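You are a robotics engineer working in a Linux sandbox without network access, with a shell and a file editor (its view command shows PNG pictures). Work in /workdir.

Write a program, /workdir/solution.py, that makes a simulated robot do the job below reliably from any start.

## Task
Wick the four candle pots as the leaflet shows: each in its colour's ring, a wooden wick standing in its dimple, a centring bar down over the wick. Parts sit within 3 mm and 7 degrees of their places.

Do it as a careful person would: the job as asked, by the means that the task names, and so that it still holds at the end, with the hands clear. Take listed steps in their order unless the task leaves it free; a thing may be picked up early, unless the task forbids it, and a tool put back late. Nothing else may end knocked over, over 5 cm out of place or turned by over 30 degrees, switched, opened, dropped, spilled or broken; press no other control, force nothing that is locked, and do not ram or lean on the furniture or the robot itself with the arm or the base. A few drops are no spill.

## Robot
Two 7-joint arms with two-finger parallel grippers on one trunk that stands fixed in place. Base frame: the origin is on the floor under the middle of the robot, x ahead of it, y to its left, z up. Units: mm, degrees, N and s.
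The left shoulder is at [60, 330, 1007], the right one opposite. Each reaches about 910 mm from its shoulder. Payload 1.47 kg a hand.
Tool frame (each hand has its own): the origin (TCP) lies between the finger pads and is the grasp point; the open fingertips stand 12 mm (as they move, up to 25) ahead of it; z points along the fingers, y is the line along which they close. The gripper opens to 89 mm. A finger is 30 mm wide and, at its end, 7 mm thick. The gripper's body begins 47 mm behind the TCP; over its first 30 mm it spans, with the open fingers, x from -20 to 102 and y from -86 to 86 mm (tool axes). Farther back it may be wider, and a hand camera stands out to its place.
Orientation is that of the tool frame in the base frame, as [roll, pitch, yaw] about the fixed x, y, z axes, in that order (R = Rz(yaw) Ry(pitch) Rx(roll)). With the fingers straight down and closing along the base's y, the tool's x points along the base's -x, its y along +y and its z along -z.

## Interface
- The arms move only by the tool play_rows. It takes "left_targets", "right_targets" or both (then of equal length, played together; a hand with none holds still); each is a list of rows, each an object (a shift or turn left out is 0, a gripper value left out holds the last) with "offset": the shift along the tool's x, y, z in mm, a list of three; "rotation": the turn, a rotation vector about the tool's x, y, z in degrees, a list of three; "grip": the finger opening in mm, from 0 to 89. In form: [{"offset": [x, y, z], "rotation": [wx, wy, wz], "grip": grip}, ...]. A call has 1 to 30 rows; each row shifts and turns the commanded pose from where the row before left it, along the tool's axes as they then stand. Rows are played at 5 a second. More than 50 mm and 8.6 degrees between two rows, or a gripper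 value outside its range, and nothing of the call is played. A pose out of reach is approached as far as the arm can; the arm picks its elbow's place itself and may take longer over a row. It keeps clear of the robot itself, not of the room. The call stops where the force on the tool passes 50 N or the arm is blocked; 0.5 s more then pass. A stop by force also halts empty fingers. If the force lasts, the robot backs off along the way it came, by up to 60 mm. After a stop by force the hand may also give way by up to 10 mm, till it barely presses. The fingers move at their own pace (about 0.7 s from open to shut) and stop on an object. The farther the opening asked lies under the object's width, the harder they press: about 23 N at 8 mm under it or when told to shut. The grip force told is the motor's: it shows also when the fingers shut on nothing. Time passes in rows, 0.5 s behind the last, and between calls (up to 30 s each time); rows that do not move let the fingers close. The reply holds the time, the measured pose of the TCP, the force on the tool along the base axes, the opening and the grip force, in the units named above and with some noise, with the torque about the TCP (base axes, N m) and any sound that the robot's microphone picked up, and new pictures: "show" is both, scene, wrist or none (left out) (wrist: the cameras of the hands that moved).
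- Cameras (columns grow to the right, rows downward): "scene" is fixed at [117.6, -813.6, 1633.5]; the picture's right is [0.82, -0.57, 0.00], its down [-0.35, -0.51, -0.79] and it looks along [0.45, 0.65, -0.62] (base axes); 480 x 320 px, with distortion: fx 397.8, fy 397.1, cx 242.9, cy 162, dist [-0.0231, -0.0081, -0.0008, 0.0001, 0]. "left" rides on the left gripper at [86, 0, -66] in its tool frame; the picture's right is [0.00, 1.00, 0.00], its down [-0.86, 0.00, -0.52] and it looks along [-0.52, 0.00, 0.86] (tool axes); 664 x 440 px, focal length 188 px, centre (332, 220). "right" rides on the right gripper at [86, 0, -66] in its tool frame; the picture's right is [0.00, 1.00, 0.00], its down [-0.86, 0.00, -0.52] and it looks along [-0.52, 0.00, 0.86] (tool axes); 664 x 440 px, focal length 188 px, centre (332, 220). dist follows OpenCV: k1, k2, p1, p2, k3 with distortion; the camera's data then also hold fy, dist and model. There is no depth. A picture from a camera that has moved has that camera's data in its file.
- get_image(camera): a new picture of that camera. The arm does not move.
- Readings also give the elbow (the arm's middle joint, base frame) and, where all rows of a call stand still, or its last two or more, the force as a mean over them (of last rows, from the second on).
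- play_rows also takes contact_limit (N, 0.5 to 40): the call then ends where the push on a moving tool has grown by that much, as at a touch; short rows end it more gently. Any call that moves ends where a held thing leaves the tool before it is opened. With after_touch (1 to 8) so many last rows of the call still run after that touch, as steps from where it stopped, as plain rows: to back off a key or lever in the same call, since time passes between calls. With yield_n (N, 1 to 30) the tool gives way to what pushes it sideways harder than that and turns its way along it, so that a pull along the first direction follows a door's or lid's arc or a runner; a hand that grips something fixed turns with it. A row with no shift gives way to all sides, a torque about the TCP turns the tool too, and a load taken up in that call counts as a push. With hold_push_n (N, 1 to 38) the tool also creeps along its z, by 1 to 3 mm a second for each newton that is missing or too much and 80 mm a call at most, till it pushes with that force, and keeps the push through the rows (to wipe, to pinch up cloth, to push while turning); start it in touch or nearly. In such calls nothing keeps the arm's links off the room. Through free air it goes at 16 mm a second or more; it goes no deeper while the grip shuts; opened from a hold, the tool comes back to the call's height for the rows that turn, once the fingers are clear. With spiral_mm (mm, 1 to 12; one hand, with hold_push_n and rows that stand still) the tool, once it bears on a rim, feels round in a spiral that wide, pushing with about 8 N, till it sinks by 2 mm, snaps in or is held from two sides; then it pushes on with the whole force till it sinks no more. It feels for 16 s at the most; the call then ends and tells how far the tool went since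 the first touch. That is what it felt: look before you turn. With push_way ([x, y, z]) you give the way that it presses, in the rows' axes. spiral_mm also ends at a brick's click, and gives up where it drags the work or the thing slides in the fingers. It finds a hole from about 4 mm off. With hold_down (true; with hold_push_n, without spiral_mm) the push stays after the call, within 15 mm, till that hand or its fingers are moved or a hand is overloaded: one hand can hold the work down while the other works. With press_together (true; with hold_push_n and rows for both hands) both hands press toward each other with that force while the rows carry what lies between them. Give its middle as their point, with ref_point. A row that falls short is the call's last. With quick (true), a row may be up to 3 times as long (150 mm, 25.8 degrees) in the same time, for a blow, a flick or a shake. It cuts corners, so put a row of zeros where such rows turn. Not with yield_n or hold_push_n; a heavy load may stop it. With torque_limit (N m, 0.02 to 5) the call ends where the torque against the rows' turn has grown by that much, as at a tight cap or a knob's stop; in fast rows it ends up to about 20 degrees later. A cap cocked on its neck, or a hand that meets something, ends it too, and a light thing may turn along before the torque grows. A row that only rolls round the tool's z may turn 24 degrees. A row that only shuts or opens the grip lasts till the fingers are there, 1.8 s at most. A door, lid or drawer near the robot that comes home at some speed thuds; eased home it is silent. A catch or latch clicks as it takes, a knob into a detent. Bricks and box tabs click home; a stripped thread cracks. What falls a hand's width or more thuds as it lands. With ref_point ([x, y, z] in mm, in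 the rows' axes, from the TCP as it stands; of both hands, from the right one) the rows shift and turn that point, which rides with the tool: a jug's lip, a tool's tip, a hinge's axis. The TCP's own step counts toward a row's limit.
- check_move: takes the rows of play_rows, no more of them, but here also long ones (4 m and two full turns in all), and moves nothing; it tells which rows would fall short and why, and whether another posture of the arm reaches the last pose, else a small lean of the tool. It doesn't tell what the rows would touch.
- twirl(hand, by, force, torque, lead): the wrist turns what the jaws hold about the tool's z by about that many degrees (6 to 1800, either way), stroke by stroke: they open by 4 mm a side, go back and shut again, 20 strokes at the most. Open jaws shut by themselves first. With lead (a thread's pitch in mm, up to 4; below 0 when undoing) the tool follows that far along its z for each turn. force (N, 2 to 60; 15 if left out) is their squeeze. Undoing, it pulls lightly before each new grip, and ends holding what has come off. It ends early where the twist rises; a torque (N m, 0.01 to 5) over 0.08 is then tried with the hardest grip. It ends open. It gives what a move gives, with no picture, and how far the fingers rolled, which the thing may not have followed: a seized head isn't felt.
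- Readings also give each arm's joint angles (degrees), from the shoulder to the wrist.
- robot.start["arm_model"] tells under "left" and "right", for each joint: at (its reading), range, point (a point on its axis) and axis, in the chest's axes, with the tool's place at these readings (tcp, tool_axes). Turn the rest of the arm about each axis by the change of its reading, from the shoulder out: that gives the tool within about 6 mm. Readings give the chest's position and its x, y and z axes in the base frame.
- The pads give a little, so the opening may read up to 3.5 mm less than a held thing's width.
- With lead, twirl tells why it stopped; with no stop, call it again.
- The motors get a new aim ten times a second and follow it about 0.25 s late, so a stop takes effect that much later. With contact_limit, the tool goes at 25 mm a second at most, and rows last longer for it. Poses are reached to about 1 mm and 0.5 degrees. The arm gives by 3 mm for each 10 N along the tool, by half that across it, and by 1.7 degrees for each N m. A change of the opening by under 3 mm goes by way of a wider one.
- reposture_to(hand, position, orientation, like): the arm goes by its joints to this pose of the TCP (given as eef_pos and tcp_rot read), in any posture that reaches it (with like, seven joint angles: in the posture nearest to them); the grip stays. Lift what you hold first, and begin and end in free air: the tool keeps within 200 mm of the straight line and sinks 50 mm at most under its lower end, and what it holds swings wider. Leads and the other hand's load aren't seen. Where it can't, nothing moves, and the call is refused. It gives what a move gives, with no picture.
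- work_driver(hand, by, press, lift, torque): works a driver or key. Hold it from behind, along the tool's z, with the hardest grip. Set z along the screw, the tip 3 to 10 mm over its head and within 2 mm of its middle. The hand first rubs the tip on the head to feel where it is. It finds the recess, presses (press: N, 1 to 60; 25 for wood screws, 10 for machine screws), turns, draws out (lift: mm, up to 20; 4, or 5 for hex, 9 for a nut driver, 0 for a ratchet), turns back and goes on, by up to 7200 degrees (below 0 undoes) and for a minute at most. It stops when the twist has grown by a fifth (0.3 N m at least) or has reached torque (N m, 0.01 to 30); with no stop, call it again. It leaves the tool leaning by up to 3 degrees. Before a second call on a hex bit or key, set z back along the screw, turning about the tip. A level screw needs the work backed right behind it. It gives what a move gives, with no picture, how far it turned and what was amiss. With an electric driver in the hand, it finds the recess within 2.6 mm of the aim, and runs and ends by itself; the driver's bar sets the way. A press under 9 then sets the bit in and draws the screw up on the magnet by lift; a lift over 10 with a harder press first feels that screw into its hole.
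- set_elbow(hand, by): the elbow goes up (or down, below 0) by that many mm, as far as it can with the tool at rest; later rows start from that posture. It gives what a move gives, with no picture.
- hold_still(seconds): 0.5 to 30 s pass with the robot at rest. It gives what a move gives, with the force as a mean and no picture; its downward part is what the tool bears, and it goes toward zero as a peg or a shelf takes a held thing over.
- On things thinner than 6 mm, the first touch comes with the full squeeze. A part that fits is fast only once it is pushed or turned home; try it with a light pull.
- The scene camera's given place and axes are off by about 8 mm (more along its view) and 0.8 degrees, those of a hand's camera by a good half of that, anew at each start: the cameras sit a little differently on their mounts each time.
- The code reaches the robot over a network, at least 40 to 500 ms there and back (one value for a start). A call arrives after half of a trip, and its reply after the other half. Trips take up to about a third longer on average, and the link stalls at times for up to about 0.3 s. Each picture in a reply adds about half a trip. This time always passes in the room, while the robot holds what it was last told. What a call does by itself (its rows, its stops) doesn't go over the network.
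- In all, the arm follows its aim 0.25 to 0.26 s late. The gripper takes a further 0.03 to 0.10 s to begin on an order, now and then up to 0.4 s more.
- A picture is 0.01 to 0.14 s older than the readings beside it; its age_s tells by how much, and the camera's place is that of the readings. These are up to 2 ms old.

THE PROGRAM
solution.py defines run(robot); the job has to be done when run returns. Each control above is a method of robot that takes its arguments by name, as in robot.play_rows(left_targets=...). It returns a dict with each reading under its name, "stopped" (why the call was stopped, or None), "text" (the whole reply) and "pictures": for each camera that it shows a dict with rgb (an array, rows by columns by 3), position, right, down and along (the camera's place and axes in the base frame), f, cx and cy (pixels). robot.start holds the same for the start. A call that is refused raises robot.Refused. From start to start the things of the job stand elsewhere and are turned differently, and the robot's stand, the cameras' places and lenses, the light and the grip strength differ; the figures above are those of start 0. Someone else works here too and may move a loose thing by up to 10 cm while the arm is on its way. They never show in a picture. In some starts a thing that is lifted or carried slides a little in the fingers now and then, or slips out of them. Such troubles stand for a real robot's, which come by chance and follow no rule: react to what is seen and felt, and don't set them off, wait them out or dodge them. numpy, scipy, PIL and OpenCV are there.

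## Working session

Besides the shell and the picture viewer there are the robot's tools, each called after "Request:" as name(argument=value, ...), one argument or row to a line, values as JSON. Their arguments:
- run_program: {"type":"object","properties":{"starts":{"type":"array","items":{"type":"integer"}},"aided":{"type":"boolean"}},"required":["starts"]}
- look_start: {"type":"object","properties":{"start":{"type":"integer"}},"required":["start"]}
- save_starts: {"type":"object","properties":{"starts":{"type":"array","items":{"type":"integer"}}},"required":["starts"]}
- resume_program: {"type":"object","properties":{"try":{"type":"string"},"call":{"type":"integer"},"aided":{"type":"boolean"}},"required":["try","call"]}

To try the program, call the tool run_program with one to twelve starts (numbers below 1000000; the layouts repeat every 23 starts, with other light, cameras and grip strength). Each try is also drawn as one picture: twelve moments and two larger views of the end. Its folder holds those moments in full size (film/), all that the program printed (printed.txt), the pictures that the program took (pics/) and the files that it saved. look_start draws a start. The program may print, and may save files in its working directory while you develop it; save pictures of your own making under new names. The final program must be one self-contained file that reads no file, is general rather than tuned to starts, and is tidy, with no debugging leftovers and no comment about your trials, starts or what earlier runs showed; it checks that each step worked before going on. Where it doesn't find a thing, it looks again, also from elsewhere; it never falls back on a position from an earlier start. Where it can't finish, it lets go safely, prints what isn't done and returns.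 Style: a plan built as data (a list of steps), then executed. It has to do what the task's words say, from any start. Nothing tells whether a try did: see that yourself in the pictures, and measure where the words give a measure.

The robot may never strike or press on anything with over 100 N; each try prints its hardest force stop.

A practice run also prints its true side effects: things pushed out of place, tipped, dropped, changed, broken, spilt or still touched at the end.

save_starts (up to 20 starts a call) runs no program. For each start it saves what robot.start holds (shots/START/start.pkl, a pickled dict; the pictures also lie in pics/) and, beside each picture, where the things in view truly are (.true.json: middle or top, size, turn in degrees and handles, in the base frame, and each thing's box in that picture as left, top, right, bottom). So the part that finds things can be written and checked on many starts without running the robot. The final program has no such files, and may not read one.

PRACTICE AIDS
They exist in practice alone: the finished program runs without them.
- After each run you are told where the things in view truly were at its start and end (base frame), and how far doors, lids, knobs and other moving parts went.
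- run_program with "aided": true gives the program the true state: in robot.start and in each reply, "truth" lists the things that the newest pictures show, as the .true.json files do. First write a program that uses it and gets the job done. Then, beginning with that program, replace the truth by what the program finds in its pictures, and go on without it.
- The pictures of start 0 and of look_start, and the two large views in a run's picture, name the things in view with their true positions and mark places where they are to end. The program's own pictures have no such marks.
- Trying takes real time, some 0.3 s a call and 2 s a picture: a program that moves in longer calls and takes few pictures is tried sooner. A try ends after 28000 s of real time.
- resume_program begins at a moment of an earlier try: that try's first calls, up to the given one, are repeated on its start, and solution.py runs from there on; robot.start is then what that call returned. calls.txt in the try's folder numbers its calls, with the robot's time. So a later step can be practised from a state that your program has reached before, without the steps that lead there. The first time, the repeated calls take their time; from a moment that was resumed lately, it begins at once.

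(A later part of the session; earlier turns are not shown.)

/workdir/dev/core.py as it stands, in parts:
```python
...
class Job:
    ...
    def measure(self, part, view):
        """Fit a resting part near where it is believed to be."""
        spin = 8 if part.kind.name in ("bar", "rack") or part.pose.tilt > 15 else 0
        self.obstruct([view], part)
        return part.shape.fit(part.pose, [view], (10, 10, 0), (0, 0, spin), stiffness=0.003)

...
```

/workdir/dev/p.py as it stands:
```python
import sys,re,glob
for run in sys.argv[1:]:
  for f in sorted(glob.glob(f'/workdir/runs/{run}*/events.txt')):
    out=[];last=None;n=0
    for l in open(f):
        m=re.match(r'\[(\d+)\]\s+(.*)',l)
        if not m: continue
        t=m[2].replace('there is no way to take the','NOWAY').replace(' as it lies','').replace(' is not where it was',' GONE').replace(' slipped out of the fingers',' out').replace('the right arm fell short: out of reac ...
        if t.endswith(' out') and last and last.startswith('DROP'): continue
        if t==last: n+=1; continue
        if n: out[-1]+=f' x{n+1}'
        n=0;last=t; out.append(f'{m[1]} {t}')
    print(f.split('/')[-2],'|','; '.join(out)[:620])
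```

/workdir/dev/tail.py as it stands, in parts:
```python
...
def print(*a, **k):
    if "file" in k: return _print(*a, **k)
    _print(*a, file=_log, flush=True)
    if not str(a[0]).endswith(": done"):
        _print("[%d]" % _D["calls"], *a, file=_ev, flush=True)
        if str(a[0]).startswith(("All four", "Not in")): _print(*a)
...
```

Request:
run_program(
  starts=[23,24,25,26,27,28,29,30,31,32,33,34],
  aided=false,
)

```text
start 23: the program ran to its end; ended at 600 s after 401 calls; force stops 0; side effects: none; picture: runs/014_start23/film.png
truly, at the start (base frame, mm): pouring rack middle [681.0, -144.0, 920.0], turned -76.0 degrees; pink candle pot middle [739.0, -397.0, 935.0], turned -99.0 degrees; wooden wick middle [544.0, -17.0, 946.0], turned -84.0 degrees; centring bar middle [536.0, 27.0, 917.0], turned 1.0 degrees; yellow candle pot middle [614.0, -539.0, 935.0], turned -66.0 degrees; wooden wick middle [531.0, -89.0, 946.0], turned -90.0 degrees; centring bar middle [620.0, 169.0, 917.0], turned -3.0 degrees; green candle pot middle [704.0, -481.0, 935.0], turned -95.0 degrees; wooden wick middle [544.0, -168.0, 946.0], turned -122.0 degrees; centring bar middle [550.0, 87.0, 917.0], turned -3.0 degrees; blue candle pot middle [620.0, -395.0, 935.0], turned -118.0 degrees; wooden wick middle [550.0, -227.0, 946.0], turned -75.0 degrees; centring bar middle [689.0, 82.0, 917.0], turned 32.0 degrees
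truly, at the end (base frame, mm): pouring rack middle [681.0, -144.0, 920.0], turned -76.0 degrees; pink candle pot middle [657.0, -26.0, 947.0], turned -99.0 degrees; wooden wick middle [657.0, -26.0, 963.0], turned -85.0 degrees; centring bar middle [677.0, -103.0, 974.0], turned 104.0 degrees; yellow candle pot middle [676.0, -103.0, 947.0], turned -46.0 degrees; wooden wick middle [676.0, -103.0, 963.0], turned -90.0 degrees; centring bar middle [716.0, -258.0, 974.0], turned -76.0 degrees; green candle pot middle [695.0, -181.0, 947.0], turned -71.0 degrees; wooden wick middle [695.0, -181.0, 963.0], turned -122.0 degrees; centring bar middle [695.0, -180.0, 974.0], turned -77.0 degrees; blue candle pot middle [715.0, -259.0, 947.0], turned -87.0 degrees; wooden wick middle [715.0, -258.0, 963.0], turned -63.0 degrees; centring bar middle [658.0, -26.0, 974.0], turned 104.0 degrees
truly, parts that move: top wax counter drawer slides from 0 (shut) to 475 (open) mm: 0 at the start, 0 to 0 on the way, 0 at the end
All four pots are wicked.

start 24: the program ran to its end; ended at 585 s after 375 calls; force stops 0; side effects: none; picture: runs/014_start24/film.png
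truly, at the start (base frame, mm): pouring rack middle [693.0, -153.0, 920.0], turned -101.0 degrees; pink candle pot middle [717.0, -405.0, 935.0], turned -86.0 degrees; wooden wick middle [565.0, -16.0, 946.0], turned -113.0 degrees; centring bar middle [540.0, 48.0, 917.0], turned -14.0 degrees; yellow candle pot middle [590.0, -508.0, 935.0], turned -109.0 degrees; wooden wick middle [583.0, -92.0, 946.0], turned -89.0 degrees; centring bar middle [553.0, 180.0, 917.0], turned 23.0 degrees; green candle pot middle [735.0, -535.0, 935.0], turned -80.0 degrees; wooden wick middle [576.0, -146.0, 946.0], turned -73.0 degrees; centring bar middle [708.0, 90.0, 917.0], turned -5.0 degrees; blue candle pot middle [575.0, -399.0, 935.0], turned -123.0 degrees; wooden wick middle [569.0, -256.0, 946.0], turned -102.0 degrees; centring bar middle [547.0, 129.0, 917.0], turned -1.0 degrees
truly, at the end (base frame, mm): pouring rack middle [693.0, -153.0, 920.0], turned -101.0 degrees; pink candle pot middle [721.0, -36.0, 947.0], turned -86.0 degrees; wooden wick middle [674.0, -272.0, 963.0], turned -115.0 degrees; centring bar middle [705.0, -116.0, 974.0], turned 78.0 degrees; yellow candle pot middle [705.0, -115.0, 947.0], turned -109.0 degrees; wooden wick middle [721.0, -35.0, 963.0], turned -89.0 degrees; centring bar middle [674.0, -273.0, 974.0], turned 79.0 degrees; green candle pot middle [691.0, -193.0, 947.0], turned -70.0 degrees; wooden wick middle [705.0, -115.0, 963.0], turned -71.0 degrees; centring bar middle [721.0, -36.0, 974.0], turned 79.0 degrees; blue candle pot middle [674.0, -272.0, 947.0], turned -124.0 degrees; wooden wick middle [690.0, -193.0, 963.0], turned -100.0 degrees; centring bar middle [691.0, -193.0, 974.0], turned 79.0 degrees
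truly, parts that move: top wax counter drawer slides from 0 (shut) to 475 (open) mm: 0 at the start, 0 to 0 on the way, 0 at the end
All four pots are wicked.

start 25: the program ran to its end; ended at 510 s after 362 calls; force stops 0; side effects: none; picture: runs/014_start25/film.png
truly, at the start (base frame, mm): pouring rack middle [672.0, -162.0, 920.0], turned -87.0 degrees; pink candle pot middle [718.0, -388.0, 935.0], turned -88.0 degrees; wooden wick middle [525.0, -90.0, 946.0], turned -75.0 degrees; centring bar middle [577.0, 54.0, 917.0], turned 34.0 degrees; yellow candle pot middle [575.0, -503.0, 935.0], turned -89.0 degrees; wooden wick middle [512.0, -152.0, 946.0], turned -87.0 degrees; centring bar middle [540.0, 173.0, 917.0], turned -12.0 degrees; green candle pot middle [684.0, -536.0, 935.0], turned -90.0 degrees; wooden wick middle [573.0, -105.0, 946.0], turned -110.0 degrees; centring bar middle [677.0, 73.0, 917.0], turned -17.0 degrees; blue candle pot middle [586.0, -405.0, 935.0], turned -99.0 degrees; wooden wick middle [530.0, -218.0, 946.0], turned -85.0 degrees; centring bar middle [667.0, 172.0, 917.0], turned -9.0 degrees
truly, at the end (base frame, mm): pouring rack middle [672.0, -162.0, 920.0], turned -87.0 degrees; pink candle pot middle [671.0, -42.0, 947.0], turned -88.0 degrees; wooden wick middle [674.0, -122.0, 963.0], turned -75.0 degrees; centring bar middle [674.0, -122.0, 974.0], turned 93.0 degrees; yellow candle pot middle [674.0, -122.0, 947.0], turned -80.0 degrees; wooden wick middle [683.0, -283.0, 963.0], turned -87.0 degrees; centring bar middle [684.0, -283.0, 974.0], turned 93.0 degrees; green candle pot middle [679.0, -201.0, 947.0], turned -61.0 degrees; wooden wick middle [671.0, -42.0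, 963.0], turned -110.0 degrees; centring bar middle [672.0, -42.0, 974.0], turned 93.0 degrees; blue candle pot middle [683.0, -283.0, 947.0], turned -88.0 degrees; wooden wick middle [679.0, -201.0, 963.0], turned -86.0 degrees; centring bar middle [679.0, -201.0, 974.0], turned 93.0 degrees
truly, parts that move: top wax counter drawer slides from 0 (shut) to 475 (open) mm: 0 at the start, 0 to 0 on the way, 0 at the end
All four pots are wicked.

start 26: the program ran to its end; ended at 576 s after 415 calls; force stops 0; side effects: none; picture: runs/014_start26/film.png
truly, at the start (base frame, mm): pouring rack middle [698.0, -140.0, 920.0], turned -85.0 degrees; pink candle pot middle [721.0, -412.0, 935.0], turned -80.0 degrees; wooden wick middle [535.0, -13.0, 946.0], turned -111.0 degrees; centring bar middle [547.0, 48.0, 917.0], turned 15.0 degrees; yellow candle pot middle [539.0, -514.0, 935.0], turned -74.0 degrees; wooden wick middle [602.0, -75.0, 946.0], turned -74.0 degrees; centring bar middle [635.0, 196.0, 917.0], turned -7.0 degrees; green candle pot middle [654.0, -502.0, 935.0], turned -76.0 degrees; wooden wick middle [542.0, -109.0, 946.0], turned -78.0 degrees; centring bar middle [727.0, 78.0, 917.0], turned 0.0 degrees; blue candle pot middle [539.0, -282.0, 935.0], turned -95.0 degrees; wooden wick middle [591.0, -185.0, 946.0], turned -62.0 degrees; centring bar middle [596.0, 130.0, 917.0], turned 22.0 degrees
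truly, at the end (base frame, mm): pouring rack middle [698.0, -140.0, 920.0], turned -85.0 degrees; pink candle pot middle [691.0, -20.0, 947.0], turned -79.0 degrees; wooden wick middle [690.0, -20.0, 963.0], turned -112.0 degrees; centring bar middle [699.0, -99.0, 974.0], turned 96.0 degrees; yellow candle pot middle [699.0, -99.0, 947.0], turned -64.0 degrees; wooden wick middle [707.0, -180.0, 963.0], turned -71.0 degrees; centring bar middle [715.0, -260.0, 974.0], turned 95.0 degrees; green candle pot middle [707.0, -179.0, 947.0], turned -56.0 degrees; wooden wick middle [714.0, -260.0, 963.0], turned -78.0 degrees; centring bar middle [691.0, -21.0, 974.0], turned 95.0 degrees; blue candle pot middle [714.0, -260.0, 947.0], turned -64.0 degrees; wooden wick middle [699.0, -100.0, 963.0], turned -62.0 degrees; centring bar middle [708.0, -179.0, 974.0], turned 95.0 degrees
truly, parts that move: top wax counter drawer slides from 0 (shut) to 475 (open) mm: 0 at the start, 0 to 0 on the way, 0 at the end; left wax counter cupboard door turns from 0 (shut) to 94 (open) degrees: 0 at the start, 0 to 0 on the way, 0 at the end
All four pots are wicked.

start 27: the program ran to its end; ended at 846 s after 445 calls; force stops 0; side effects: none; picture: runs/014_start27/film.png
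truly, at the start (base frame, mm): pouring rack middle [663.0, -158.0, 920.0], turned -85.0 degrees; pink candle pot middle [776.0, -397.0, 935.0], turned -115.0 degrees; wooden wick middle [521.0, -79.0, 946.0], turned -124.0 degrees; centring bar middle [571.0, 70.0, 917.0], turned 9.0 degrees; yellow candle pot middle [615.0, -517.0, 935.0], turned -115.0 degrees; wooden wick middle [569.0, -57.0, 946.0], turned -104.0 degrees; centring bar middle [600.0, 192.0, 917.0], turned -8.0 degrees; green candle pot middle [706.0, -490.0, 935.0], turned -69.0 degrees; wooden wick middle [561.0, -150.0, 946.0], turned -86.0 degrees; centring bar middle [670.0, 82.0, 917.0], turned -18.0 degrees; blue candle pot middle [562.0, -415.0, 935.0], turned -91.0 degrees; wooden wick middle [562.0, -239.0, 946.0], turned -109.0 degrees; centring bar middle [769.0, 62.0, 917.0], turned -32.0 degrees
truly, at the end (base frame, mm): pouring rack middle [663.0, -158.0, 920.0], turned -85.0 degrees; pink candle pot middle [658.0, -38.0, 947.0], turned -95.0 degrees; wooden wick middle [678.0, -278.0, 963.0], turned -124.0 degrees; centring bar middle [671.0, -198.0, 974.0], turned 94.0 degrees; yellow candle pot middle [664.0, -118.0, 947.0], turned -85.0 degrees; wooden wick middle [658.0, -39.0, 963.0], turned -103.0 degrees; centring bar middle [678.0, -278.0, 974.0], turned 93.0 degrees; green candle pot middle [671.0, -197.0, 947.0], turned -48.0 degrees; wooden wick middle [664.0, -119.0, 963.0], turned -94.0 degrees; centring bar middle [658.0, -39.0, 974.0], turned 94.0 degrees; blue candle pot middle [678.0, -278.0, 947.0], turned -71.0 degrees; wooden wick middle [672.0, -198.0, 963.0], turned -108.0 degrees; centring bar middle [663.0, -118.0, 974.0], turned 94.0 degrees
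truly, parts that move: top wax counter drawer slides from 0 (shut) to 475 (open) mm: 0 at the start, 0 to 0 on the way, 0 at the end
All four pots are wicked.

start 28: the program ran to its end; ended at 570 s after 394 calls; force stops 0; side effects: none; picture: runs/014_start28/film.png
truly, at the start (base frame, mm): pouring rack middle [710.0, -152.0, 920.0], turned -78.0 degrees; pink candle pot middle [765.0, -382.0, 935.0], turned -96.0 degrees; wooden wick middle [530.0, -31.0, 946.0], turned -117.0 degrees; centring bar middle [554.0, 49.0, 917.0], turned -21.0 degrees; yellow candle pot middle [626.0, -476.0, 935.0], turned -81.0 degrees; wooden wick middle [596.0, -46.0, 946.0], turned -114.0 degrees; centring bar middle [542.0, 150.0, 917.0], turned -6.0 degrees; green candle pot middle [734.0, -486.0, 935.0], turned -60.0 degrees; wooden wick middle [525.0, -150.0, 946.0], turned -58.0 degrees; centring bar middle [678.0, 67.0, 917.0], turned -10.0 degrees; blue candle pot middle [538.0, -409.0, 935.0], turned -73.0 degrees; wooden wick middle [595.0, -131.0, 946.0], turned -72.0 degrees; centring bar middle [654.0, 141.0, 917.0], turned 16.0 degrees
truly, at the end (base frame, mm): pouring rack middle [710.0, -152.0, 920.0], turned -78.0 degrees; pink candle pot middle [688.0, -33.0, 947.0], turned -96.0 degrees; wooden wick middle [739.0, -267.0, 963.0], turned -117.0 degrees; centring bar middle [706.0, -112.0, 974.0], turned 102.0 degrees; yellow candle pot middle [706.0, -112.0, 947.0], turned -57.0 degrees; wooden wick middle [688.0, -33.0, 963.0], turned -115.0 degrees; centring bar middle [740.0, -267.0, 974.0], turned -78.0 degrees; green candle pot middle [723.0, -189.0, 947.0], turned -30.0 degrees; wooden wick middle [722.0, -189.0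, 963.0], turned -58.0 degrees; centring bar middle [688.0, -33.0, 974.0], turned 102.0 degrees; blue candle pot middle [739.0, -268.0, 947.0], turned -52.0 degrees; wooden wick middle [707.0, -112.0, 963.0], turned -69.0 degrees; centring bar middle [723.0, -190.0, 974.0], turned -78.0 degrees
truly, parts that move: top wax counter drawer slides from 0 (shut) to 475 (open) mm: 0 at the start, 0 to 0 on the way, 0 at the end
All four pots are wicked.

start 29: the program ran to its end; ended at 533 s after 360 calls; force stops 0; side effects: none; picture: runs/014_start29/film.png
truly, at the start (base frame, mm): pouring rack middle [697.0, -151.0, 920.0], turned -76.0 degrees; pink candle pot middle [762.0, -389.0, 935.0], turned -68.0 degrees; wooden wick middle [520.0, -23.0, 946.0], turned -95.0 degrees; centring bar middle [551.0, 57.0, 917.0], turned -14.0 degrees; yellow candle pot middle [560.0, -513.0, 935.0], turned -68.0 degrees; wooden wick middle [561.0, -72.0, 946.0], turned -118.0 degrees; centring bar middle [588.0, 170.0, 917.0], turned -3.0 degrees; green candle pot middle [687.0, -512.0, 935.0], turned -75.0 degrees; wooden wick middle [525.0, -119.0, 946.0], turned -87.0 degrees; centring bar middle [664.0, 77.0, 917.0], turned 26.0 degrees; blue candle pot middle [559.0, -402.0, 935.0], turned -81.0 degrees; wooden wick middle [536.0, -257.0, 946.0], turned -108.0 degrees; centring bar middle [666.0, 131.0, 917.0], turned 0.0 degrees
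truly, at the end (base frame, mm): pouring rack middle [697.0, -151.0, 920.0], turned -76.0 degrees; pink candle pot middle [673.0, -33.0, 947.0], turned -68.0 degrees; wooden wick middle [730.0, -267.0, 963.0], turned -95.0 degrees; centring bar middle [691.0, -110.0, 974.0], turned 104.0 degrees; yellow candle pot middle [691.0, -111.0, 947.0], turned -48.0 degrees; wooden wick middle [672.0, -32.0, 963.0], turned -119.0 degrees; centring bar middle [729.0, -267.0, 974.0], turned -76.0 degrees; green candle pot middle [711.0, -188.0, 947.0], turned -45.0 degrees; wooden wick middle [691.0, -111.0, 963.0], turned -88.0 degrees; centring bar middle [673.0, -32.0, 974.0], turned 104.0 degrees; blue candle pot middle [730.0, -267.0, 947.0], turned -61.0 degrees; wooden wick middle [711.0, -187.0, 963.0], turned -107.0 degrees; centring bar middle [711.0, -188.0, 974.0], turned -76.0 degrees
truly, parts that move: top wax counter drawer slides from 0 (shut) to 475 (open) mm: 0 at the start, 0 to 0 on the way, 0 at the end
All four pots are wicked.

start 30: the program ran to its end; ended at 597 s after 372 calls; force stops 0; side effects: none; picture: runs/014_start30/film.png
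truly, at the start (base frame, mm): pouring rack middle [721.0, -154.0, 920.0], turned -63.0 degrees; pink candle pot middle [753.0, -404.0, 935.0], turned -81.0 degrees; wooden wick middle [565.0, -28.0, 946.0], turned -80.0 degrees; centring bar middle [555.0, 50.0, 917.0], turned 6.0 degrees; yellow candle pot middle [618.0, -499.0, 935.0], turned -79.0 degrees; wooden wick middle [569.0, -80.0, 946.0], turned -78.0 degrees; centring bar middle [635.0, 195.0, 917.0], turned 24.0 degrees; green candle pot middle [698.0, -521.0, 935.0], turned -82.0 degrees; wooden wick middle [525.0, -211.0, 946.0], turned -100.0 degrees; centring bar middle [670.0, 58.0, 917.0], turned 10.0 degrees; blue candle pot middle [628.0, -407.0, 935.0], turned -81.0 degrees; wooden wick middle [542.0, -255.0, 946.0], turned -86.0 degrees; centring bar middle [578.0, 116.0, 917.0], turned 20.0 degrees
truly, at the end (base frame, mm): pouring rack middle [721.0, -154.0, 920.0], turned -63.0 degrees; pink candle pot middle [671.0, -45.0, 947.0], turned -82.0 degrees; wooden wick middle [671.0, -45.0, 963.0], turned -80.0 degrees; centring bar middle [707.0, -116.0, 974.0], turned -63.0 degrees; yellow candle pot middle [707.0, -116.0, 947.0], turned -109.0 degrees; wooden wick middle [707.0, -116.0, 963.0], turned -78.0 degrees; centring bar middle [781.0, -257.0, 974.0], turned -63.0 degrees; green candle pot middle [744.0, -188.0, 947.0], turned -103.0 degrees; wooden wick middle [780.0, -258.0, 963.0], turned -100.0 degrees; centring bar middle [671.0, -45.0, 974.0], turned -63.0 degrees; blue candle pot middle [780.0, -258.0, 947.0], turned -111.0 degrees; wooden wick middle [743.0, -189.0, 963.0], turned -88.0 degrees; centring bar middle [744.0, -189.0, 974.0], turned -63.0 degrees
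truly, parts that move: top wax counter drawer slides from 0 (shut) to 475 (open) mm: 0 at the start, 0 to 0 on the way, 0 at the end
All four pots are wicked.

start 31: the program ran to its end; ended at 540 s after 394 calls; force stops 0; side effects: none; picture: runs/014_start31/film.png
truly, at the start (base frame, mm): pouring rack middle [649.0, -132.0, 920.0], turned -90.0 degrees; pink candle pot middle [755.0, -307.0, 935.0], turned -71.0 degrees; wooden wick middle [545.0, -19.0, 946.0], turned -88.0 degrees; centring bar middle [545.0, 25.0, 917.0], turned -1.0 degrees; yellow candle pot middle [580.0, -503.0, 935.0], turned -98.0 degrees; wooden wick middle [534.0, -80.0, 946.0], turned -125.0 degrees; centring bar middle [667.0, 182.0, 917.0], turned 0.0 degrees; green candle pot middle [688.0, -521.0, 935.0], turned -66.0 degrees; wooden wick middle [536.0, -154.0, 946.0], turned -83.0 degrees; centring bar middle [668.0, 89.0, 917.0], turned 7.0 degrees; blue candle pot middle [682.0, -407.0, 935.0], turned -74.0 degrees; wooden wick middle [539.0, -218.0, 946.0], turned -69.0 degrees; centring bar middle [556.0, 158.0, 917.0], turned 9.0 degrees
truly, at the end (base frame, mm): pouring rack middle [649.0, -132.0, 920.0], turned -90.0 degrees; pink candle pot middle [653.0, -11.0, 947.0], turned -71.0 degrees; wooden wick middle [652.0, -11.0, 963.0], turned -88.0 degrees; centring bar middle [654.0, -91.0, 974.0], turned 90.0 degrees; yellow candle pot middle [653.0, -91.0, 947.0], turned -88.0 degrees; wooden wick middle [653.0, -91.0, 963.0], turned -125.0 degrees; centring bar middle [655.0, -252.0, 974.0], turned 90.0 degrees; green candle pot middle [654.0, -172.0, 947.0], turned -56.0 degrees; wooden wick middle [654.0, -172.0, 963.0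], turned -83.0 degrees; centring bar middle [653.0, -11.0, 974.0], turned 90.0 degrees; blue candle pot middle [656.0, -252.0, 947.0], turned -63.0 degrees; wooden wick middle [656.0, -252.0, 963.0], turned -68.0 degrees; centring bar middle [655.0, -172.0, 974.0], turned 91.0 degrees
truly, parts that move: top wax counter drawer slides from 0 (shut) to 475 (open) mm: 0 at the start, 0 to 0 on the way, 0 at the end
All four pots are wicked.

start 32: the program ran to its end; ended at 736 s after 519 calls; force stops 0; side effects: none; picture: runs/014_start32/film.png
truly, at the start (base frame, mm): pouring rack middle [682.0, -174.0, 920.0], turned -86.0 degrees; pink candle pot middle [694.0, -398.0, 935.0], turned -109.0 degrees; wooden wick middle [575.0, 18.0, 946.0], turned -62.0 degrees; centring bar middle [564.0, 76.0, 917.0], turned -22.0 degrees; yellow candle pot middle [616.0, -532.0, 935.0], turned -72.0 degrees; wooden wick middle [517.0, -98.0, 946.0], turned -82.0 degrees; centring bar middle [568.0, 153.0, 917.0], turned 26.0 degrees; green candle pot middle [709.0, -531.0, 935.0], turned -97.0 degrees; wooden wick middle [536.0, -142.0, 946.0], turned -99.0 degrees; centring bar middle [694.0, 80.0, 917.0], turned -2.0 degrees; blue candle pot middle [584.0, -424.0, 935.0], turned -116.0 degrees; wooden wick middle [558.0, -230.0, 946.0], turned -96.0 degrees; centring bar middle [708.0, 40.0, 917.0], turned 1.0 degrees
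truly, at the end (base frame, mm): pouring rack middle [682.0, -174.0, 920.0], turned -86.0 degrees; pink candle pot middle [677.0, -54.0, 947.0], turned -113.0 degrees; wooden wick middle [677.0, -55.0, 963.0], turned -62.0 degrees; centring bar middle [689.0, -215.0, 974.0], turned 95.0 degrees; yellow candle pot middle [684.0, -134.0, 947.0], turned -49.0 degrees; wooden wick middle [696.0, -294.0, 963.0], turned 80.0 degrees; centring bar middle [695.0, -294.0, 974.0], turned 94.0 degrees; green candle pot middle [689.0, -215.0, 947.0], turned -64.0 degrees; wooden wick middle [684.0, -134.0, 963.0], turned -99.0 degrees; centring bar middle [685.0, -134.0, 974.0], turned 94.0 degrees; blue candle pot middle [696.0, -293.0, 947.0], turned -95.0 degrees; wooden wick middle [689.0, -214.0, 963.0], turned -95.0 degrees; centring bar middle [678.0, -55.0, 974.0], turned 94.0 degrees
truly, parts that move: top wax counter drawer slides from 0 (shut) to 475 (open) mm: 0 at the start, 0 to 0 on the way, 0 at the end
All four pots are wicked.

start 33: the program ran to its end; ended at 593 s after 433 calls; force stops 0; side effects: none; picture: runs/014_start33/film.png
truly, at the start (base frame, mm): pouring rack middle [697.0, -167.0, 920.0], turned -106.0 degrees; pink candle pot middle [705.0, -399.0, 935.0], turned -71.0 degrees; wooden wick middle [569.0, -48.0, 946.0], turned -86.0 degrees; centring bar middle [560.0, 70.0, 917.0], turned 8.0 degrees; yellow candle pot middle [616.0, -484.0, 935.0], turned -103.0 degrees; wooden wick middle [551.0, -112.0, 946.0], turned -80.0 degrees; centring bar middle [607.0, 195.0, 917.0], turned -21.0 degrees; green candle pot middle [734.0, -531.0, 935.0], turned -103.0 degrees; wooden wick middle [552.0, -175.0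, 946.0], turned -81.0 degrees; centring bar middle [716.0, 82.0, 917.0], turned -10.0 degrees; blue candle pot middle [547.0, -321.0, 935.0], turned -119.0 degrees; wooden wick middle [574.0, -246.0, 946.0], turned -94.0 degrees; centring bar middle [606.0, 120.0, 917.0], turned -15.0 degrees
truly, at the end (base frame, mm): pouring rack middle [697.0, -167.0, 920.0], turned -106.0 degrees; pink candle pot middle [735.0, -53.0, 947.0], turned -70.0 degrees; wooden wick middle [735.0, -53.0, 963.0], turned -90.0 degrees; centring bar middle [713.0, -130.0, 974.0], turned 74.0 degrees; yellow candle pot middle [712.0, -130.0, 947.0], turned -103.0 degrees; wooden wick middle [712.0, -130.0, 963.0], turned -79.0 degrees; centring bar middle [667.0, -284.0, 974.0], turned 74.0 degrees; green candle pot middle [691.0, -207.0, 947.0], turned -103.0 degrees; wooden wick middle [667.0, -283.0, 963.0], turned -81.0 degrees; centring bar middle [734.0, -53.0, 974.0], turned 73.0 degrees; blue candle pot middle [667.0, -283.0, 947.0], turned -119.0 degrees; wooden wick middle [690.0, -207.0, 963.0], turned -94.0 degrees; centring bar middle [690.0, -207.0, 974.0], turned 74.0 degrees
truly, parts that move: top wax counter drawer slides from 0 (shut) to 475 (open) mm: 0 at the start, 0 to 0 on the way, 0 at the end
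All four pots are wicked.

start 34: the program ran to its end; ended at 645 s after 399 calls; force stops 0; side effects: none; picture: runs/014_start34/film.png
truly, at the start (base frame, mm): pouring rack middle [683.0, -143.0, 920.0], turned -84.0 degrees; pink candle pot middle [776.0, -403.0, 935.0], turned -93.0 degrees; wooden wick middle [523.0, -46.0, 946.0], turned -103.0 degrees; centring bar middle [554.0, 25.0, 917.0], turned -4.0 degrees; yellow candle pot middle [692.0, -382.0, 935.0], turned -82.0 degrees; wooden wick middle [522.0, -200.0, 946.0], turned -87.0 degrees; centring bar middle [545.0, 131.0, 917.0], turned 27.0 degrees; green candle pot middle [705.0, -537.0, 935.0], turned -102.0 degrees; wooden wick middle [589.0, -106.0, 946.0], turned -73.0 degrees; centring bar middle [715.0, 80.0, 917.0], turned -24.0 degrees; blue candle pot middle [573.0, -397.0, 935.0], turned -110.0 degrees; wooden wick middle [576.0, -239.0, 946.0], turned -124.0 degrees; centring bar middle [657.0, 168.0, 917.0], turned 1.0 degrees
truly, at the end (base frame, mm): pouring rack middle [683.0, -143.0, 920.0], turned -84.0 degrees; pink candle pot middle [675.0, -24.0, 947.0], turned -50.0 degrees; wooden wick middle [683.0, -102.0, 963.0], turned -102.0 degrees; centring bar middle [683.0, -103.0, 974.0], turned 96.0 degrees; yellow candle pot middle [683.0, -102.0, 947.0], turned -52.0 degrees; wooden wick middle [700.0, -261.0, 963.0], turned -88.0 degrees; centring bar middle [692.0, -182.0, 974.0], turned 96.0 degrees; green candle pot middle [692.0, -183.0, 947.0], turned -88.0 degrees; wooden wick middle [675.0, -24.0, 963.0], turned -73.0 degrees; centring bar middle [675.0, -24.0, 974.0], turned 96.0 degrees; blue candle pot middle [700.0, -262.0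, 947.0], turned -94.0 degrees; wooden wick middle [691.0, -182.0, 963.0], turned -124.0 degrees; centring bar middle [701.0, -262.0, 974.0], turned 96.0 degrees
truly, parts that move: top wax counter drawer slides from 0 (shut) to 475 (open) mm: 0 at the start, 0 to 0 on the way, 0 at the end
All four pots are wicked.
```

```bash
cd /workdir && python dev/p.py 014 && ls runs/014_start32 | grep -v '^v0' | head -20
```

```text
014_start23 | 94 slid green pot 13mm 4deg; 96 green pot slid in fingers as it was lifted; 401 All four pots are wicked.
014_start24 | 375 All four pots are wicked.
014_start25 | 362 All four pots are wicked.
014_start26 | 148 slid wick 3mm 1deg; 228 slid wick 4mm 1deg; 294 slid bar 5mm 0deg; 415 All four pots are wicked.
014_start27 | 67 yellow pot out; 306 relay bar right tilt 0; 318 slid bar 4mm 7deg; 322 slid bar 7mm 1deg; 445 All four pots are wicked.
014_start28 | 56 yellow pot out; 323 slid bar 3mm 2deg; 394 All four pots are wicked.
014_start29 | 360 All four pots are wicked.
014_start30 | 23 pink pot GONE; 317 slid bar 3mm 2deg; 372 All four pots are wicked.
014_start31 | 394 All four pots are wicked.
014_start32 | 35 slid pink pot 3mm 1deg; 66 slid yellow pot 4mm 1deg; 238 wick out; 252 relay wick right tilt 101; 288 relay wick right tilt 97; 319 relay wick right tilt 96; 519 All four pots are wicked.
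014_start33 | 157 slid wick 5mm 1deg; 395 slid bar 0mm 4deg; 433 All four pots are wicked.
014_start34 | 332 slid bar 1mm 5deg; 399 All four pots are wicked.
calls.txt
events.txt
film
film.png
log.txt
pics
printed.txt
solution.py
```

View /workdir/runs/014_start32/film.png

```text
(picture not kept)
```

```bash
cd /workdir && cat runs/014_start32/printed.txt | head; tail -3 runs/014_start32/calls.txt | cut -c1-200; cat > dev/measure.py <<'E'
"""usage: measure.py file ; each line: start | rack x y turn | pots (pink..blue) x y z | wicks x y z | bars x y z turn"""
import sys, numpy as np
for l in open(sys.argv[1]):
    if not l.strip(): continue
    s, r, p, w, b = l.split('|')
    r = np.array(r.split(), float); p, w = (np.array(v.split(), float).reshape(4, 3) for v in (p, w)); b = np.array(b.split(), float).reshape(4, 4)
    a = np.radians(r[2]); u = np.array([np.cos(a), np.sin(a)]); n = np.array([-u[1], u[0]])
    rings = r[:2] + np.outer((np.arange(4) - 1.5) * 80, u) + 5 * n
    near = lambda q: np.linalg.norm(q[:, None, :2] - rings, axis=-1)
    assert sorted(near(w).argmin(1)) == sorted(near(b).argmin(1)) == list(near(p).argmin(1)) == [0, 1, 2, 3]
    print(s, 'pots %.1f wicks %.1f bars %.1f mm; bar turn %.0f deg; z' % (near(p).min(1).max(), near(w).min(1).max(), near(b).min(1).max(), abs((b[:, 3] - r[2] + 90) % 180 - 90).max()), set(p[:, 2]), set(w[:, 2]), set(b[:, 2]))
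E
cat > dev/e14.txt <<'E'
23|681 -144 -76|657 -26 947 676 -103 947 695 -181 947 715 -259 947|657 -26 963 676 -103 963 695 -181 963 715 -258 963|677 -103 974 104 716 -258 974 -76 695 -180 974 -77 658 -26 974 104
24|693 -153 -101|721 -36 947 705 -115 947 691 -193 947 674 -272 947|674 -272 963 721 -35 963 705 -115 963 690 -193 963|705 -116 974 78 674 -273 974 79 721 -36 974 79 691 -193 974 79
25|672 -162 -87|671 -42 947 674 -122 947 679 -201 947 683 -283 947|674 -122 963 683 -283 963 671 -42 963 679 -201 963|674 -122 974 93 684 -283 974 93 672 -42 974 93 679 -201 974 93
26|698 -140 -85|691 -20 947 699 -99 947 707 -179 947 714 -260 947|690 -20 963 707 -180 963 714 -260 963 699 -100 963|699 -99 974 96 715 -260 974 95 691 -21 974 95 708 -179 974 95
27|663 -158 -85|658 -38 947 664 -118 947 671 -197 947 678 -278 947|678 -278 963 658 -39 963 664 -119 963 672 -198 963|671 -198 974 94 678 -278 974 93 658 -39 974 94 663 -118 974 94
28|710 -152 -78|688 -33 947 706 -112 947 723 -189 947 739 -268 947|739 -267 963 688 -33 963 722 -189 963 707 -112 963|706 -112 974 102 740 -267 974 -78 688 -33 974 102 723 -190 974 -78
29|697 -151 -76|673 -33 947 691 -111 947 711 -188 947 730 -267 947|730 -267 963 672 -32 963 691 -111 963 711 -187 963|691 -110 974 104 729 -267 974 -76 673 -32 974 104 711 -188 974 -76
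30|721 -154 -63|671 -45 947 707 -116 947 744 -188 947 780 -258 947|671 -45 963 707 -116 963 780 -258 963 743 -189 963|707 -116 974 -63 781 -257 974 -63 671 -45 974 -63 744 -189 974 -63
31|649 -132 -90|653 -11 947 653 -91 947 654 -172 947 656 -252 947|652 -11 963 653 -91 963 654 -172 963 656 -252 963|654 -91 974 90 655 -252 974 90 653 -11 974 90 655 -172 974 91
32|682 -174 -86|677 -54 947 684 -134 947 689 -215 947 696 -293 947|677 -55 963 696 -294 963 684 -134 963 689 -214 963|689 -215 974 95 695 -294 974 94 685 -134 974 94 678 -55 974 94
33|697 -167 -106|735 -53 947 712 -130 947 691 -207 947 667 -283 947|735 -53 963 712 -130 963 667 -283 963 690 -207 963|713 -130 974 74 667 -284 974 74 734 -53 974 73 690 -207 974 74
34|683 -143 -84|675 -24 947 683 -102 947 692 -183 947 700 -262 947|683 -102 963 700 -261 963 675 -24 963 691 -182 963|683 -103 974 96 692 -182 974 96 675 -24 974 96 701 -262 974 96
E
python dev/measure.py dev/e14.txt; cat dev/L.sh
```

```text
All four pots are wicked.
517 731.5 s play_rows
518 732.5 s play_rows
519 735.5 s play_rows
23 pots 1.0 wicks 1.2 bars 1.7 mm; bar turn 1 deg; z {np.float64(947.0)} {np.float64(963.0)} {np.float64(974.0)}
24 pots 1.0 wicks 1.2 bars 1.6 mm; bar turn 1 deg; z {np.float64(947.0)} {np.float64(963.0)} {np.float64(974.0)}
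25 pots 1.5 wicks 1.5 bars 1.6 mm; bar turn 0 deg; z {np.float64(947.0)} {np.float64(963.0)} {np.float64(974.0)}
26 pots 1.5 wicks 2.5 bars 1.8 mm; bar turn 1 deg; z {np.float64(947.0)} {np.float64(963.0)} {np.float64(974.0)}
27 pots 1.0 wicks 1.4 bars 1.5 mm; bar turn 2 deg; z {np.float64(947.0)} {np.float64(963.0)} {np.float64(974.0)}
28 pots 2.0 wicks 2.0 bars 2.0 mm; bar turn 0 deg; z {np.float64(947.0)} {np.float64(963.0)} {np.float64(974.0)}
29 pots 1.2 wicks 1.7 bars 2.0 mm; bar turn 0 deg; z {np.float64(947.0)} {np.float64(963.0)} {np.float64(974.0)}
30 pots 0.7 wicks 1.7 bars 2.0 mm; bar turn 0 deg; z {np.float64(947.0)} {np.float64(963.0)} {np.float64(974.0)}
31 pots 2.0 wicks 2.2 bars 1.4 mm; bar turn 1 deg; z {np.float64(947.0)} {np.float64(963.0)} {np.float64(974.0)}
32 pots 1.6 wicks 1.9 bars 1.6 mm; bar turn 1 deg; z {np.float64(947.0)} {np.float64(963.0)} {np.float64(974.0)}
33 pots 1.9 wicks 1.9 bars 1.8 mm; bar turn 1 deg; z {np.float64(947.0)} {np.float64(963.0)} {np.float64(974.0)}
34 pots 1.1 wicks 1.2 bars 1.0 mm; bar turn 0 deg; z {np.float64(947.0)} {np.float64(963.0)} {np.float64(974.0)}
L () 
{ 
    awk -v a="#$2 " -v b="#$3 " 'index($0,a){p=1} p{print} index($0,b){exit}' runs/$1/log.txt | sed -e 's/ J \[.*//' -e 's/ F \[[^]]*\]//' -e 's/  */ /g' | cut -c1-170
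}
```

```bash
cd /workdir && awk '/#232 /{p=1} /#350 /{p=0} p' runs/014_start32/log.txt | grep -v 'fit identify' | sed 's/ J \[.*//' | grep -E 'choose|found|relay|slip|tell_ends|check_hold|touch|#23[2-9]' | cut -c1-170
```

```text
   #232 r t333.5 [ 508.1 -100.9  988. ] h10 l15 w25.8 F [-0.6 -1.   0.7] st421   
   #233 r t334.5 [ 508.1 -100.9  987.9] h10 l15 w25.8 F [-0.2 -0.2  0. ] st421   
   #234 r t336.3 [ 508.1 -100.9  987.9] h10 l15 w8.8 F [ 0.2 -0.1 -0.2] st421   
   #235 r t337.3 [ 508.5 -100.4 1008.2] h10 l15 w8.8 F [-0.5  0.  -0.3] st432   
   #236 r t338.3 [ 508.6 -100.5 1008.2] h10 l15 w8.8 F [0.2 0.1 0. ] st432   
     fit check_hold wick 1 [517.4 -98.3 931. ] d [-0.1  0.4  0.7] [ 0.  -0.1  0. ] e0.39 c1.00
   #237 r t339.8 [ 506.9 -100.1 1072.9] h10 l15 w8.8 F [-1.5  0.1  0.3] st467   
   #238 r t342.0 [ 657.3 -263.9 1071. ] h10 l14 w0.0 F [-0.1 -1.6 -0.8] st545 stopped in row 8 (right hand): the held thing left the tool; the comma  
  the wick slipped out of the fingers
   #239 r t343.2 [ 656.5 -259.4 1073. ] h10 l15 w7.8 F [0. 0. 0.] st545   
     found wick [ 559.2 -140.9  921.5] tilt 97
     fit tell_ends wick 3 [ 560.9 -140.4  925.4] d [ 0.8 -0.3  1.9] [-3.4 -0.   1.5] e0.52 c1.00
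     fit tell_ends wick 3 [529.3 -74.6 924.9] d [-0.   1.7  2. ] [0.  4.7 0.8] e0.39 c0.97
     fit tell_ends wick 3 [526.3 -70.5 913.5] d [-2.2  5.9  0.7] [0.1 2.  1.1] e0.40 c1.00
  choose wick [ 560.9 -140.4  925.4] tilt 101 right h-63 l5 w8 m5.2 -> [ 588.8 -105.   922.1] None
relay wick right tilt 101
     fit check_hold wick 1 [ 559.8 -140.6  944.9] d [ 0.2 -0.9 -0.1] [ 0.7  0.3 -0. ] e0.47 c1.00
     fit check_hold wick 1 [ 589.1 -129.9  951.9] d [ 0.   0.2 -0. ] [ 0.   0.4 -0. ] e0.45 c0.28
   #272 r t392.7 [ 543.7 -130.3  939.3] h0 l2 w8.7 F [ 0.  -0.1  0.5] st473 stopped in row 5 (right hand): touch; the commanded pose now lies on t  
     found wick [ 589.5 -124.2  931. ] tilt 104
     fit tell_ends wick 3 [ 590.8 -124.2  921.3] d [ 0.5 -0.2 -5.4] [-1.8  6.5  0. ] e0.52 c0.96
     fit tell_ends wick 3 [ 512.6 -128.2  939.2] d [-7.5 -0.3  6. ] [-0.2  3.3  0. ] e0.45 c1.00
     fit tell_ends wick 3 [ 511.  -128.6  911.4] d [-8.  -0.6 -5.5] [-0.2  4.2  0.1] e0.47 c1.00
  choose wick [ 590.8 -124.2  921.3] tilt 97 right h3 l0 w8 m5.6 -> [ 588.8 -130.   922.1] None
relay wick right tilt 97
     fit check_hold wick 1 [ 588.6 -123.9  942.4] d [-0.1 -0.   1.2] [ 0.  -0.1 -0. ] e0.35 c0.29
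     found wick [ 590.9 -127.2  922.1] tilt 96
     fit tell_ends wick 3 [ 591.4 -126.9  920.9] d [ 0.5  0.  -1.3] [-0.1 -0.1  0.4] e0.53 c0.96
     fit tell_ends wick 3 [ 510.6 -131.4  919.8] d [-8.7 -0.2  3.3] [-0.2 -8.3 -0.2] e0.47 c1.00
     fit tell_ends wick 3 [ 511.1 -131.7  914.3] d [-8.4 -0.4  0.2] [ 0.1 -0.2 -0.1] e0.47 c1.00
  choose wick [ 591.4 -126.9  920.9] tilt 96 right h4 l50 w8 m3.2 -> [ 550. -130.  910.] None
relay wick right tilt 96
     fit check_hold wick 1 [ 590.2 -127.   945.3] d [ 0.1 -0.1  2.6] [ 0.1 -1.9  0. ] e0.43 c0.80
     fit check_hold wick 1 [ 550.6 -131.   941.3] d [ 0.5 -0.4  0.6] [-0.7  0.   0. ] e0.43 c0.70
   #339 r t492.4 [ 549.7 -108.2  955.8] h90 l-48 w8.6 F [-0.5  0.3  0.9] st586 stopped in row 5 (right hand): touch; the commanded pose now lies on t  
     found wick [ 549.6 -131.3  910. ] tilt 0
  choose wick [ 549.6 -131.3  910. ] tilt 0 right h10 l15 w8 m7.5 -> [ 695.7 -292.8  927. ] blue
```

```bash
cd /workdir && cp dev/core.py dev/core_v3.py && cat dev/mc.py && cat dev/drop.py && cat dev/t.py
```

```text
# Monte-Carlo of the planner: a part displaced (mode move) or fallen (mode fall)
import sys; sys.path.insert(0,'/workdir/dev')
from plan0 import *
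from multiprocessing import Pool
cv2.setNumThreads(1)
CLP=np.vstack([np.array([*t['centre'][:2],985])+box_points([(-t['size'][0]/2-3,t['size'][0]/2+3),(-t['size'][1]/2-3,t['size'][1]/2+3),(0,0)],1.4)@rot(UP*t.get('yaw',0)).T for t in CL if t['centre'][0]<950 and 900<t['centre'][2]<1050 and t['size'][0]<300])
def solve(j,part,colour):
    out=''
    for i in range(5):
        try: g,s=j.choose(part,colour)
        except Setback: return out+' NONE',False
        held=part.held_by(g.pose); r=best_release(g.arm,part,held,g.width,s,j.relief_at(part,s[0].seat)); s=r.site
        if not s.seat or g.merit<3: out+=' %s%s(%.0f/%.0f m%.0f>%.0f/%.0f t%.0f)'%('' if g.arm is j.right else 'L','' if s.seat else 'RELAY%d'%g.width,g.arm.heading(g.pose.turn),lean(g.pose),g.merit,g.arm.heading(r.pose.turn),lean(r.pose),(r.pose@held).tilt)
        part.pose=r.pose@held
        if s.seat: return out,True
    return out+' LOOP',False
def trial(a):
    mode,seed=a; rng=np.random.default_rng(seed); n=seed%23
    j,T=world(n); j.clutter=CLP; k=rng.integers(*RANGE); res=[]
    for i,(_,kind,colour) in enumerate(PLAN[1:-1]):
        ring=j.rack.pose@ring_place(colour)
        c=[p for p in j.parts if p.kind.name==kind and p.colour in(None,colour) and p not in j.seated.values() and p.pose]
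        if not c: return res
        part=min(c,key=lambda p:level_distance(p.middle,ring))
        if mode=='plain' and kind=='bar' or mode!='plain' and i==k:
            rel=j.relief(part); p0=part.pose
            for _ in range(0 if mode=='plain' else 200):
                if mode=='move': part.pose=p0.shifted(unit(rng.uniform(0,360))*rng.uniform(50,100))
                else:
                    at=p0.place+(ring-p0.place)*rng.uniform(0,1)+rng.normal(size=3)*30
                    part.pose=part.shape.resting(rot(UP*rng.uniform(0,360))@part.kind.rests[rng.integers(len(part.kind.rests))][0],*at[:2])
                pts=(part.pose@part.shape.body[::7])*[1,1,0]+UP*912
                if 500<part.middle[0]<840 and rel.margin(pts)>=(7 if mode=='move' else 1.5): break
            desc='%d %s %s tilt%.0f yaw%.0f'%(n,kind,part.middle[:2],part.pose.tilt,np.degrees(np.arctan2(*part.pose.turn[1::-1,2 if part.pose.tilt>45 and kind!='bar' else 0])))
            res.append((kind,desc,*solve(j,part,colour)))
            if mode!='plain': return res
        part.pose=Pose(j.seat_site(part,colour).place,j.rack.pose.turn); j.seated[kind,colour]=part
    return res
RANGE=eval(sys.argv[3]) if len(sys.argv)>3 else (0,12)
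if __name__=='__main__':
    with Pool() as P: R=[x for r in P.map(trial,[(sys.argv[1],s) for s in range(int(sys.argv[2]))],1) for x in r]
    for k in ('pot','wick','bar'):
        L=[r for r in R if r[0]==k]; print(k,len(L),'failed',sum(not r[3] for r in L),'relay',sum('RELAY' in r[2] for r in L),'left',sum(' L' in r[2] for r in L))
    for r in R:
        if not r[3] or (sys.argv[1]=='plain' and r[2]) or (len(sys.argv)>4 and r[2]): print(r[1],r[2])

# ======================= drop harness (practice only): opens the fingers for a moment while a part is carried
_D["max"] = 1000; _D["picks"] = 0; _D["since"] = 0; _D["dropped"] = set()
_pick = Job.pick
def _pk2(self, part, grip):
    if "rng" not in _D:
        _D["rng"] = np.random.default_rng(int(abs(self.robot.start["right_eef_pos"][0] * 10 + self.robot.start["pictures"]["scene"]["position"][0] * 100)))
        _D["kinds"] = {}
    g = _D["rng"]; _D["since"] = 0; _D["plan"] = None; k = part.kind.name
    if id(part) not in _D["dropped"] and _D["kinds"].get(k, 0) < (2 if k == "wick" else 1) and g.random() < 0.55:
        _D["dropped"].add(id(part)); _D["kinds"][k] = _D["kinds"].get(k, 0) + 1
        _D["plan"] = (g.choice(["rise", "carry"]), g.random())
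    _pick(self, part, grip)
Job.pick = _pk2
_play = Arm.play
def _pl(self, rows, **o):
    plan = _D.get("plan")
    if self.part and plan and not o:
        level = sum(np.linalg.norm((self.pose.turn @ r.get("offset", [0, 0, 0]))[:2]) for r in rows)
        _D["since"] += 1
        if plan[0] == "rise" and _D["since"] == 2 or level > 40:
            _D["plan"] = None; k = min(int(plan[1] * 1.15 * len(rows)), len(rows) - 1)
            rows = [dict(r) for r in rows[:k + 1]] + [{"offset": [0, 0, 0]}, {"grip": float(max(self.width - 9, 0))}, {"offset": [0, 0, 0]}]
            rows[k]["grip"] = float(self.width + 5)
            print("DROP", self.part.name, plan[0], "%.2f" % plan[1])
    _play(self, rows, **o)
Arm.play = _pl
import sys,glob,pickle
run,key,a,b=sys.argv[1],sys.argv[2],int(sys.argv[3]),int(sys.argv[4]); last=None
for f in sorted(glob.glob(f'/workdir/runs/{run}/v*.pkl')):
    n=int(f[-8:-4])
    if a<=n<=b:
        T=[t for t in pickle.load(open(f,'rb'))['truth'] if key in t['name'] and 'centre' in t and t['name']!='candle wick' and 'tin' not in t['name'].split() and (t['tilt']>2 or abs(t['centre'][2]-946)<3 or key!='wick' and t['centre'][2]!=974)]
        s=' '.join('%s t%s y%d'%([int(x) for x in t['centre']],t['tilt'],t['yaw']) for t in T)
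        if s!=last: print(n,s)
        last=s
```

```bash
cd /workdir && for s in 1 3 22; do echo == $s; grep -E 'DROP|found wick|choose wick|no way|shifted|slid|did not|met some' runs/013_start$s/log.txt | grep -v '^ *#' | cut -c1-140 | uniq | tail -n +5 | head -48; done
```

```text
== 1
DROP pink pot carry 0.42
slid pink pot 15mm 3deg
  the pink pot slid in the fingers on its way
  choose wick [582.5 -91.8 910. ] tilt 0 right h10 l20 w8 m6.9 -> [721.  -35.2 927. ] pink
  choose wick [ 575.6 -146.2  910. ] tilt 0 right h10 l15 w8 m7.5 -> [ 706.4 -114.8  927. ] yellow
DROP wick rise 0.57
     found wick [ 608.8 -150.   924.1] tilt 84
  choose wick [564.9 -16.1 910. ] tilt 0 right h10 l15 w8 m7.5 -> [ 706.4 -114.8  927. ] yellow
  choose wick [ 568.9 -255.3  910. ] tilt 0 right h10 l15 w8 m7.5 -> [ 690.1 -193.1  927. ] green
  there is no way to take the wick as it lies
     found wick [ 609.6 -150.2  925.9] tilt 88
  there is no way to take the wick as it lies
     found wick [ 609.6 -149.9  926.3] tilt 88
  there is no way to take the wick as it lies
     found wick [ 609.6 -150.   926.3] tilt 88
  there is no way to take the wick as it lies
     found wick [ 609.7 -150.3  926.2] tilt 88
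  there is no way to take the wick as it lies
     found wick [ 609.4 -150.5  926. ] tilt 88
  there is no way to take the wick as it lies
     found wick [ 610.  -150.1  923.3] tilt 84
  there is no way to take the wick as it lies
     found wick [ 609.6 -150.3  926.4] tilt 88
  there is no way to take the wick as it lies
     found wick [ 609.7 -150.   926.7] tilt 88
DROP bar rise 1.00
  there is no way to take the bar as it lies
  there is no way to take the wick as it lies
== 3
DROP pink pot carry 0.54
  choose wick [602.2 -75.  910. ] tilt 0 right h10 l15 w8 m7.5 -> [691.7 -20.2 927. ] pink
  choose wick [ 591.7 -184.5  910. ] tilt 0 right h10 l15 w8 m7.5 -> [700.  -99.7 927. ] yellow
DROP wick rise 0.70
     found wick [ 616.  -202.   923.5] tilt 86
  choose wick [ 542.9 -108.9  910. ] tilt 0 right h10 l15 w8 m7.5 -> [700.  -99.7 927. ] yellow
DROP wick carry 0.54
     found wick [ 653.8 -105.7  921.1] tilt 0
  choose wick [ 653.8 -105.7  921.1] tilt 0 right h10 l15 w8 m7.5 -> [700.  -99.7 927. ] yellow
  choose wick [535.5 -12.9 910. ] tilt 0 right h10 l15 w8 m7.5 -> [ 707.4 -179.2  927. ] green
  there is no way to take the wick as it lies
     found wick [ 684.1 -245.2  931.3] tilt 97
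  there is no way to take the wick as it lies
     found wick [ 684.2 -245.1  932. ] tilt 97
  there is no way to take the wick as it lies
     found wick [ 684.3 -245.1  931.4] tilt 96
  there is no way to take the wick as it lies
     found wick [ 684.4 -245.4  930.9] tilt 97
  choose wick [ 617.3 -201.8  931. ] tilt 94 right h-33 l0 w8 m5.1 -> [ 638.8 -230.   922.1] None
slid wick 9mm 0deg
  the wick slid in the fingers as it was lifted
     found wick [ 684.9 -245.4  933.1] tilt 98
  there is no way to take the wick as it lies
     found wick [ 684.6 -245.1  931.3] tilt 97
  there is no way to take the wick as it lies
     found wick [ 684.5 -245.2  931.4] tilt 97
  there is no way to take the wick as it lies
     found wick [ 684.7 -245.2  931.3] tilt 96
DROP bar rise 0.26
  choose wick [ 617.6 -201.1  931.2] tilt 93 right h-34 l0 w8 m5.0 -> [ 638.8 -230.   922.1] None
  the wick has shifted
== 22
DROP pink pot carry 0.43
  choose wick [592.1 -35.3 910. ] tilt 0 right h10 l20 w8 m6.9 -> [733.9 -49.4 927. ] pink
  choose wick [ 589.8 -150.2  910. ] tilt 0 right h10 l15 w8 m7.5 -> [ 722.9 -129.1  927. ] yellow
DROP wick rise 0.67
     found wick [ 585.  -107.2  922.1] tilt 96
  choose wick [ 549.  -224.4  910. ] tilt 0 right h10 l15 w8 m7.5 -> [ 722.9 -129.1  927. ] yellow
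DROP wick rise 0.94
     found wick [ 573.5 -211.3  922.1] tilt 96
  choose wick [520.7 -59.  910. ] tilt 0 right h10 l15 w8 m7.5 -> [ 722.9 -129.1  927. ] yellow
  choose wick [ 573.5 -211.6  922.7] tilt 96 right h30 l15 w8 m7.2 -> [ 638.8 -180.   922.1] None
     found wick [ 573.7 -216.3  936.1] tilt 108
  choose wick [ 575.8 -216.9  925.3] tilt 102 right h-89 l0 w8 m4.2 -> [ 613.8 -180.   922.1] None
slid wick 2mm 7deg
     found wick [ 588.5 -180.2  922.1] tilt 96
  choose wick [ 584.8 -107.2  929.9] tilt 102 right h26 l-5 w8 m4.9 -> [638.8 -80.  922.1] None
     found wick [ 584.7 -107.4  922.1] tilt 96
  choose wick [ 585.2 -107.2  928.7] tilt 101 right h26 l5 w8 m6.1 -> [638.8 -80.  922.1] None
  choose wick [ 587.9 -180.5  923.4] tilt 98 right h0 l50 w8 m3.2 -> [ 550. -180.  910.] None
     found wick [560.  -76.3 922.1] tilt 96
  choose wick [560.2 -77.2 923.3] tilt 97 right h-3 l15 w8 m4.3 -> [ 638.8 -155.   922.1] None
slid wick 0mm 4deg
     found wick [ 548.  -117.6  922.1] tilt 96
  choose wick [ 548.  -118.4  923.7] tilt 97 right h90 l50 w8 m2.1 -> [ 550. -155.  910.] None
  the wick has shifted
  choose wick [ 551.7 -118.8  923.7] tilt 97 right h96 l50 w8 m2.0 -> [ 550. -155.  910.] None
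     found wick [ 545.3 -197.2  929.4] tilt 102
  choose wick [ 545.8 -197.3  923.9] tilt 99 right h101 l50 w8 m1.9 -> [ 550. -230.  910.] None
     found wick [ 549. -182.  910.] tilt 0
  choose wick [ 549. -182.  910.] tilt 0 right h10 l15 w8 m7.5 -> [ 701.6 -285.7  927. ] blue
     found wick [ 573.7 -231.2  910. ] tilt 0
  choose wick [ 573.7 -231.2  910. ] tilt 0 right h10 l15 w8 m7.5 -> [ 712.2 -208.5  927. ] green
DROP bar carry 0.23
```

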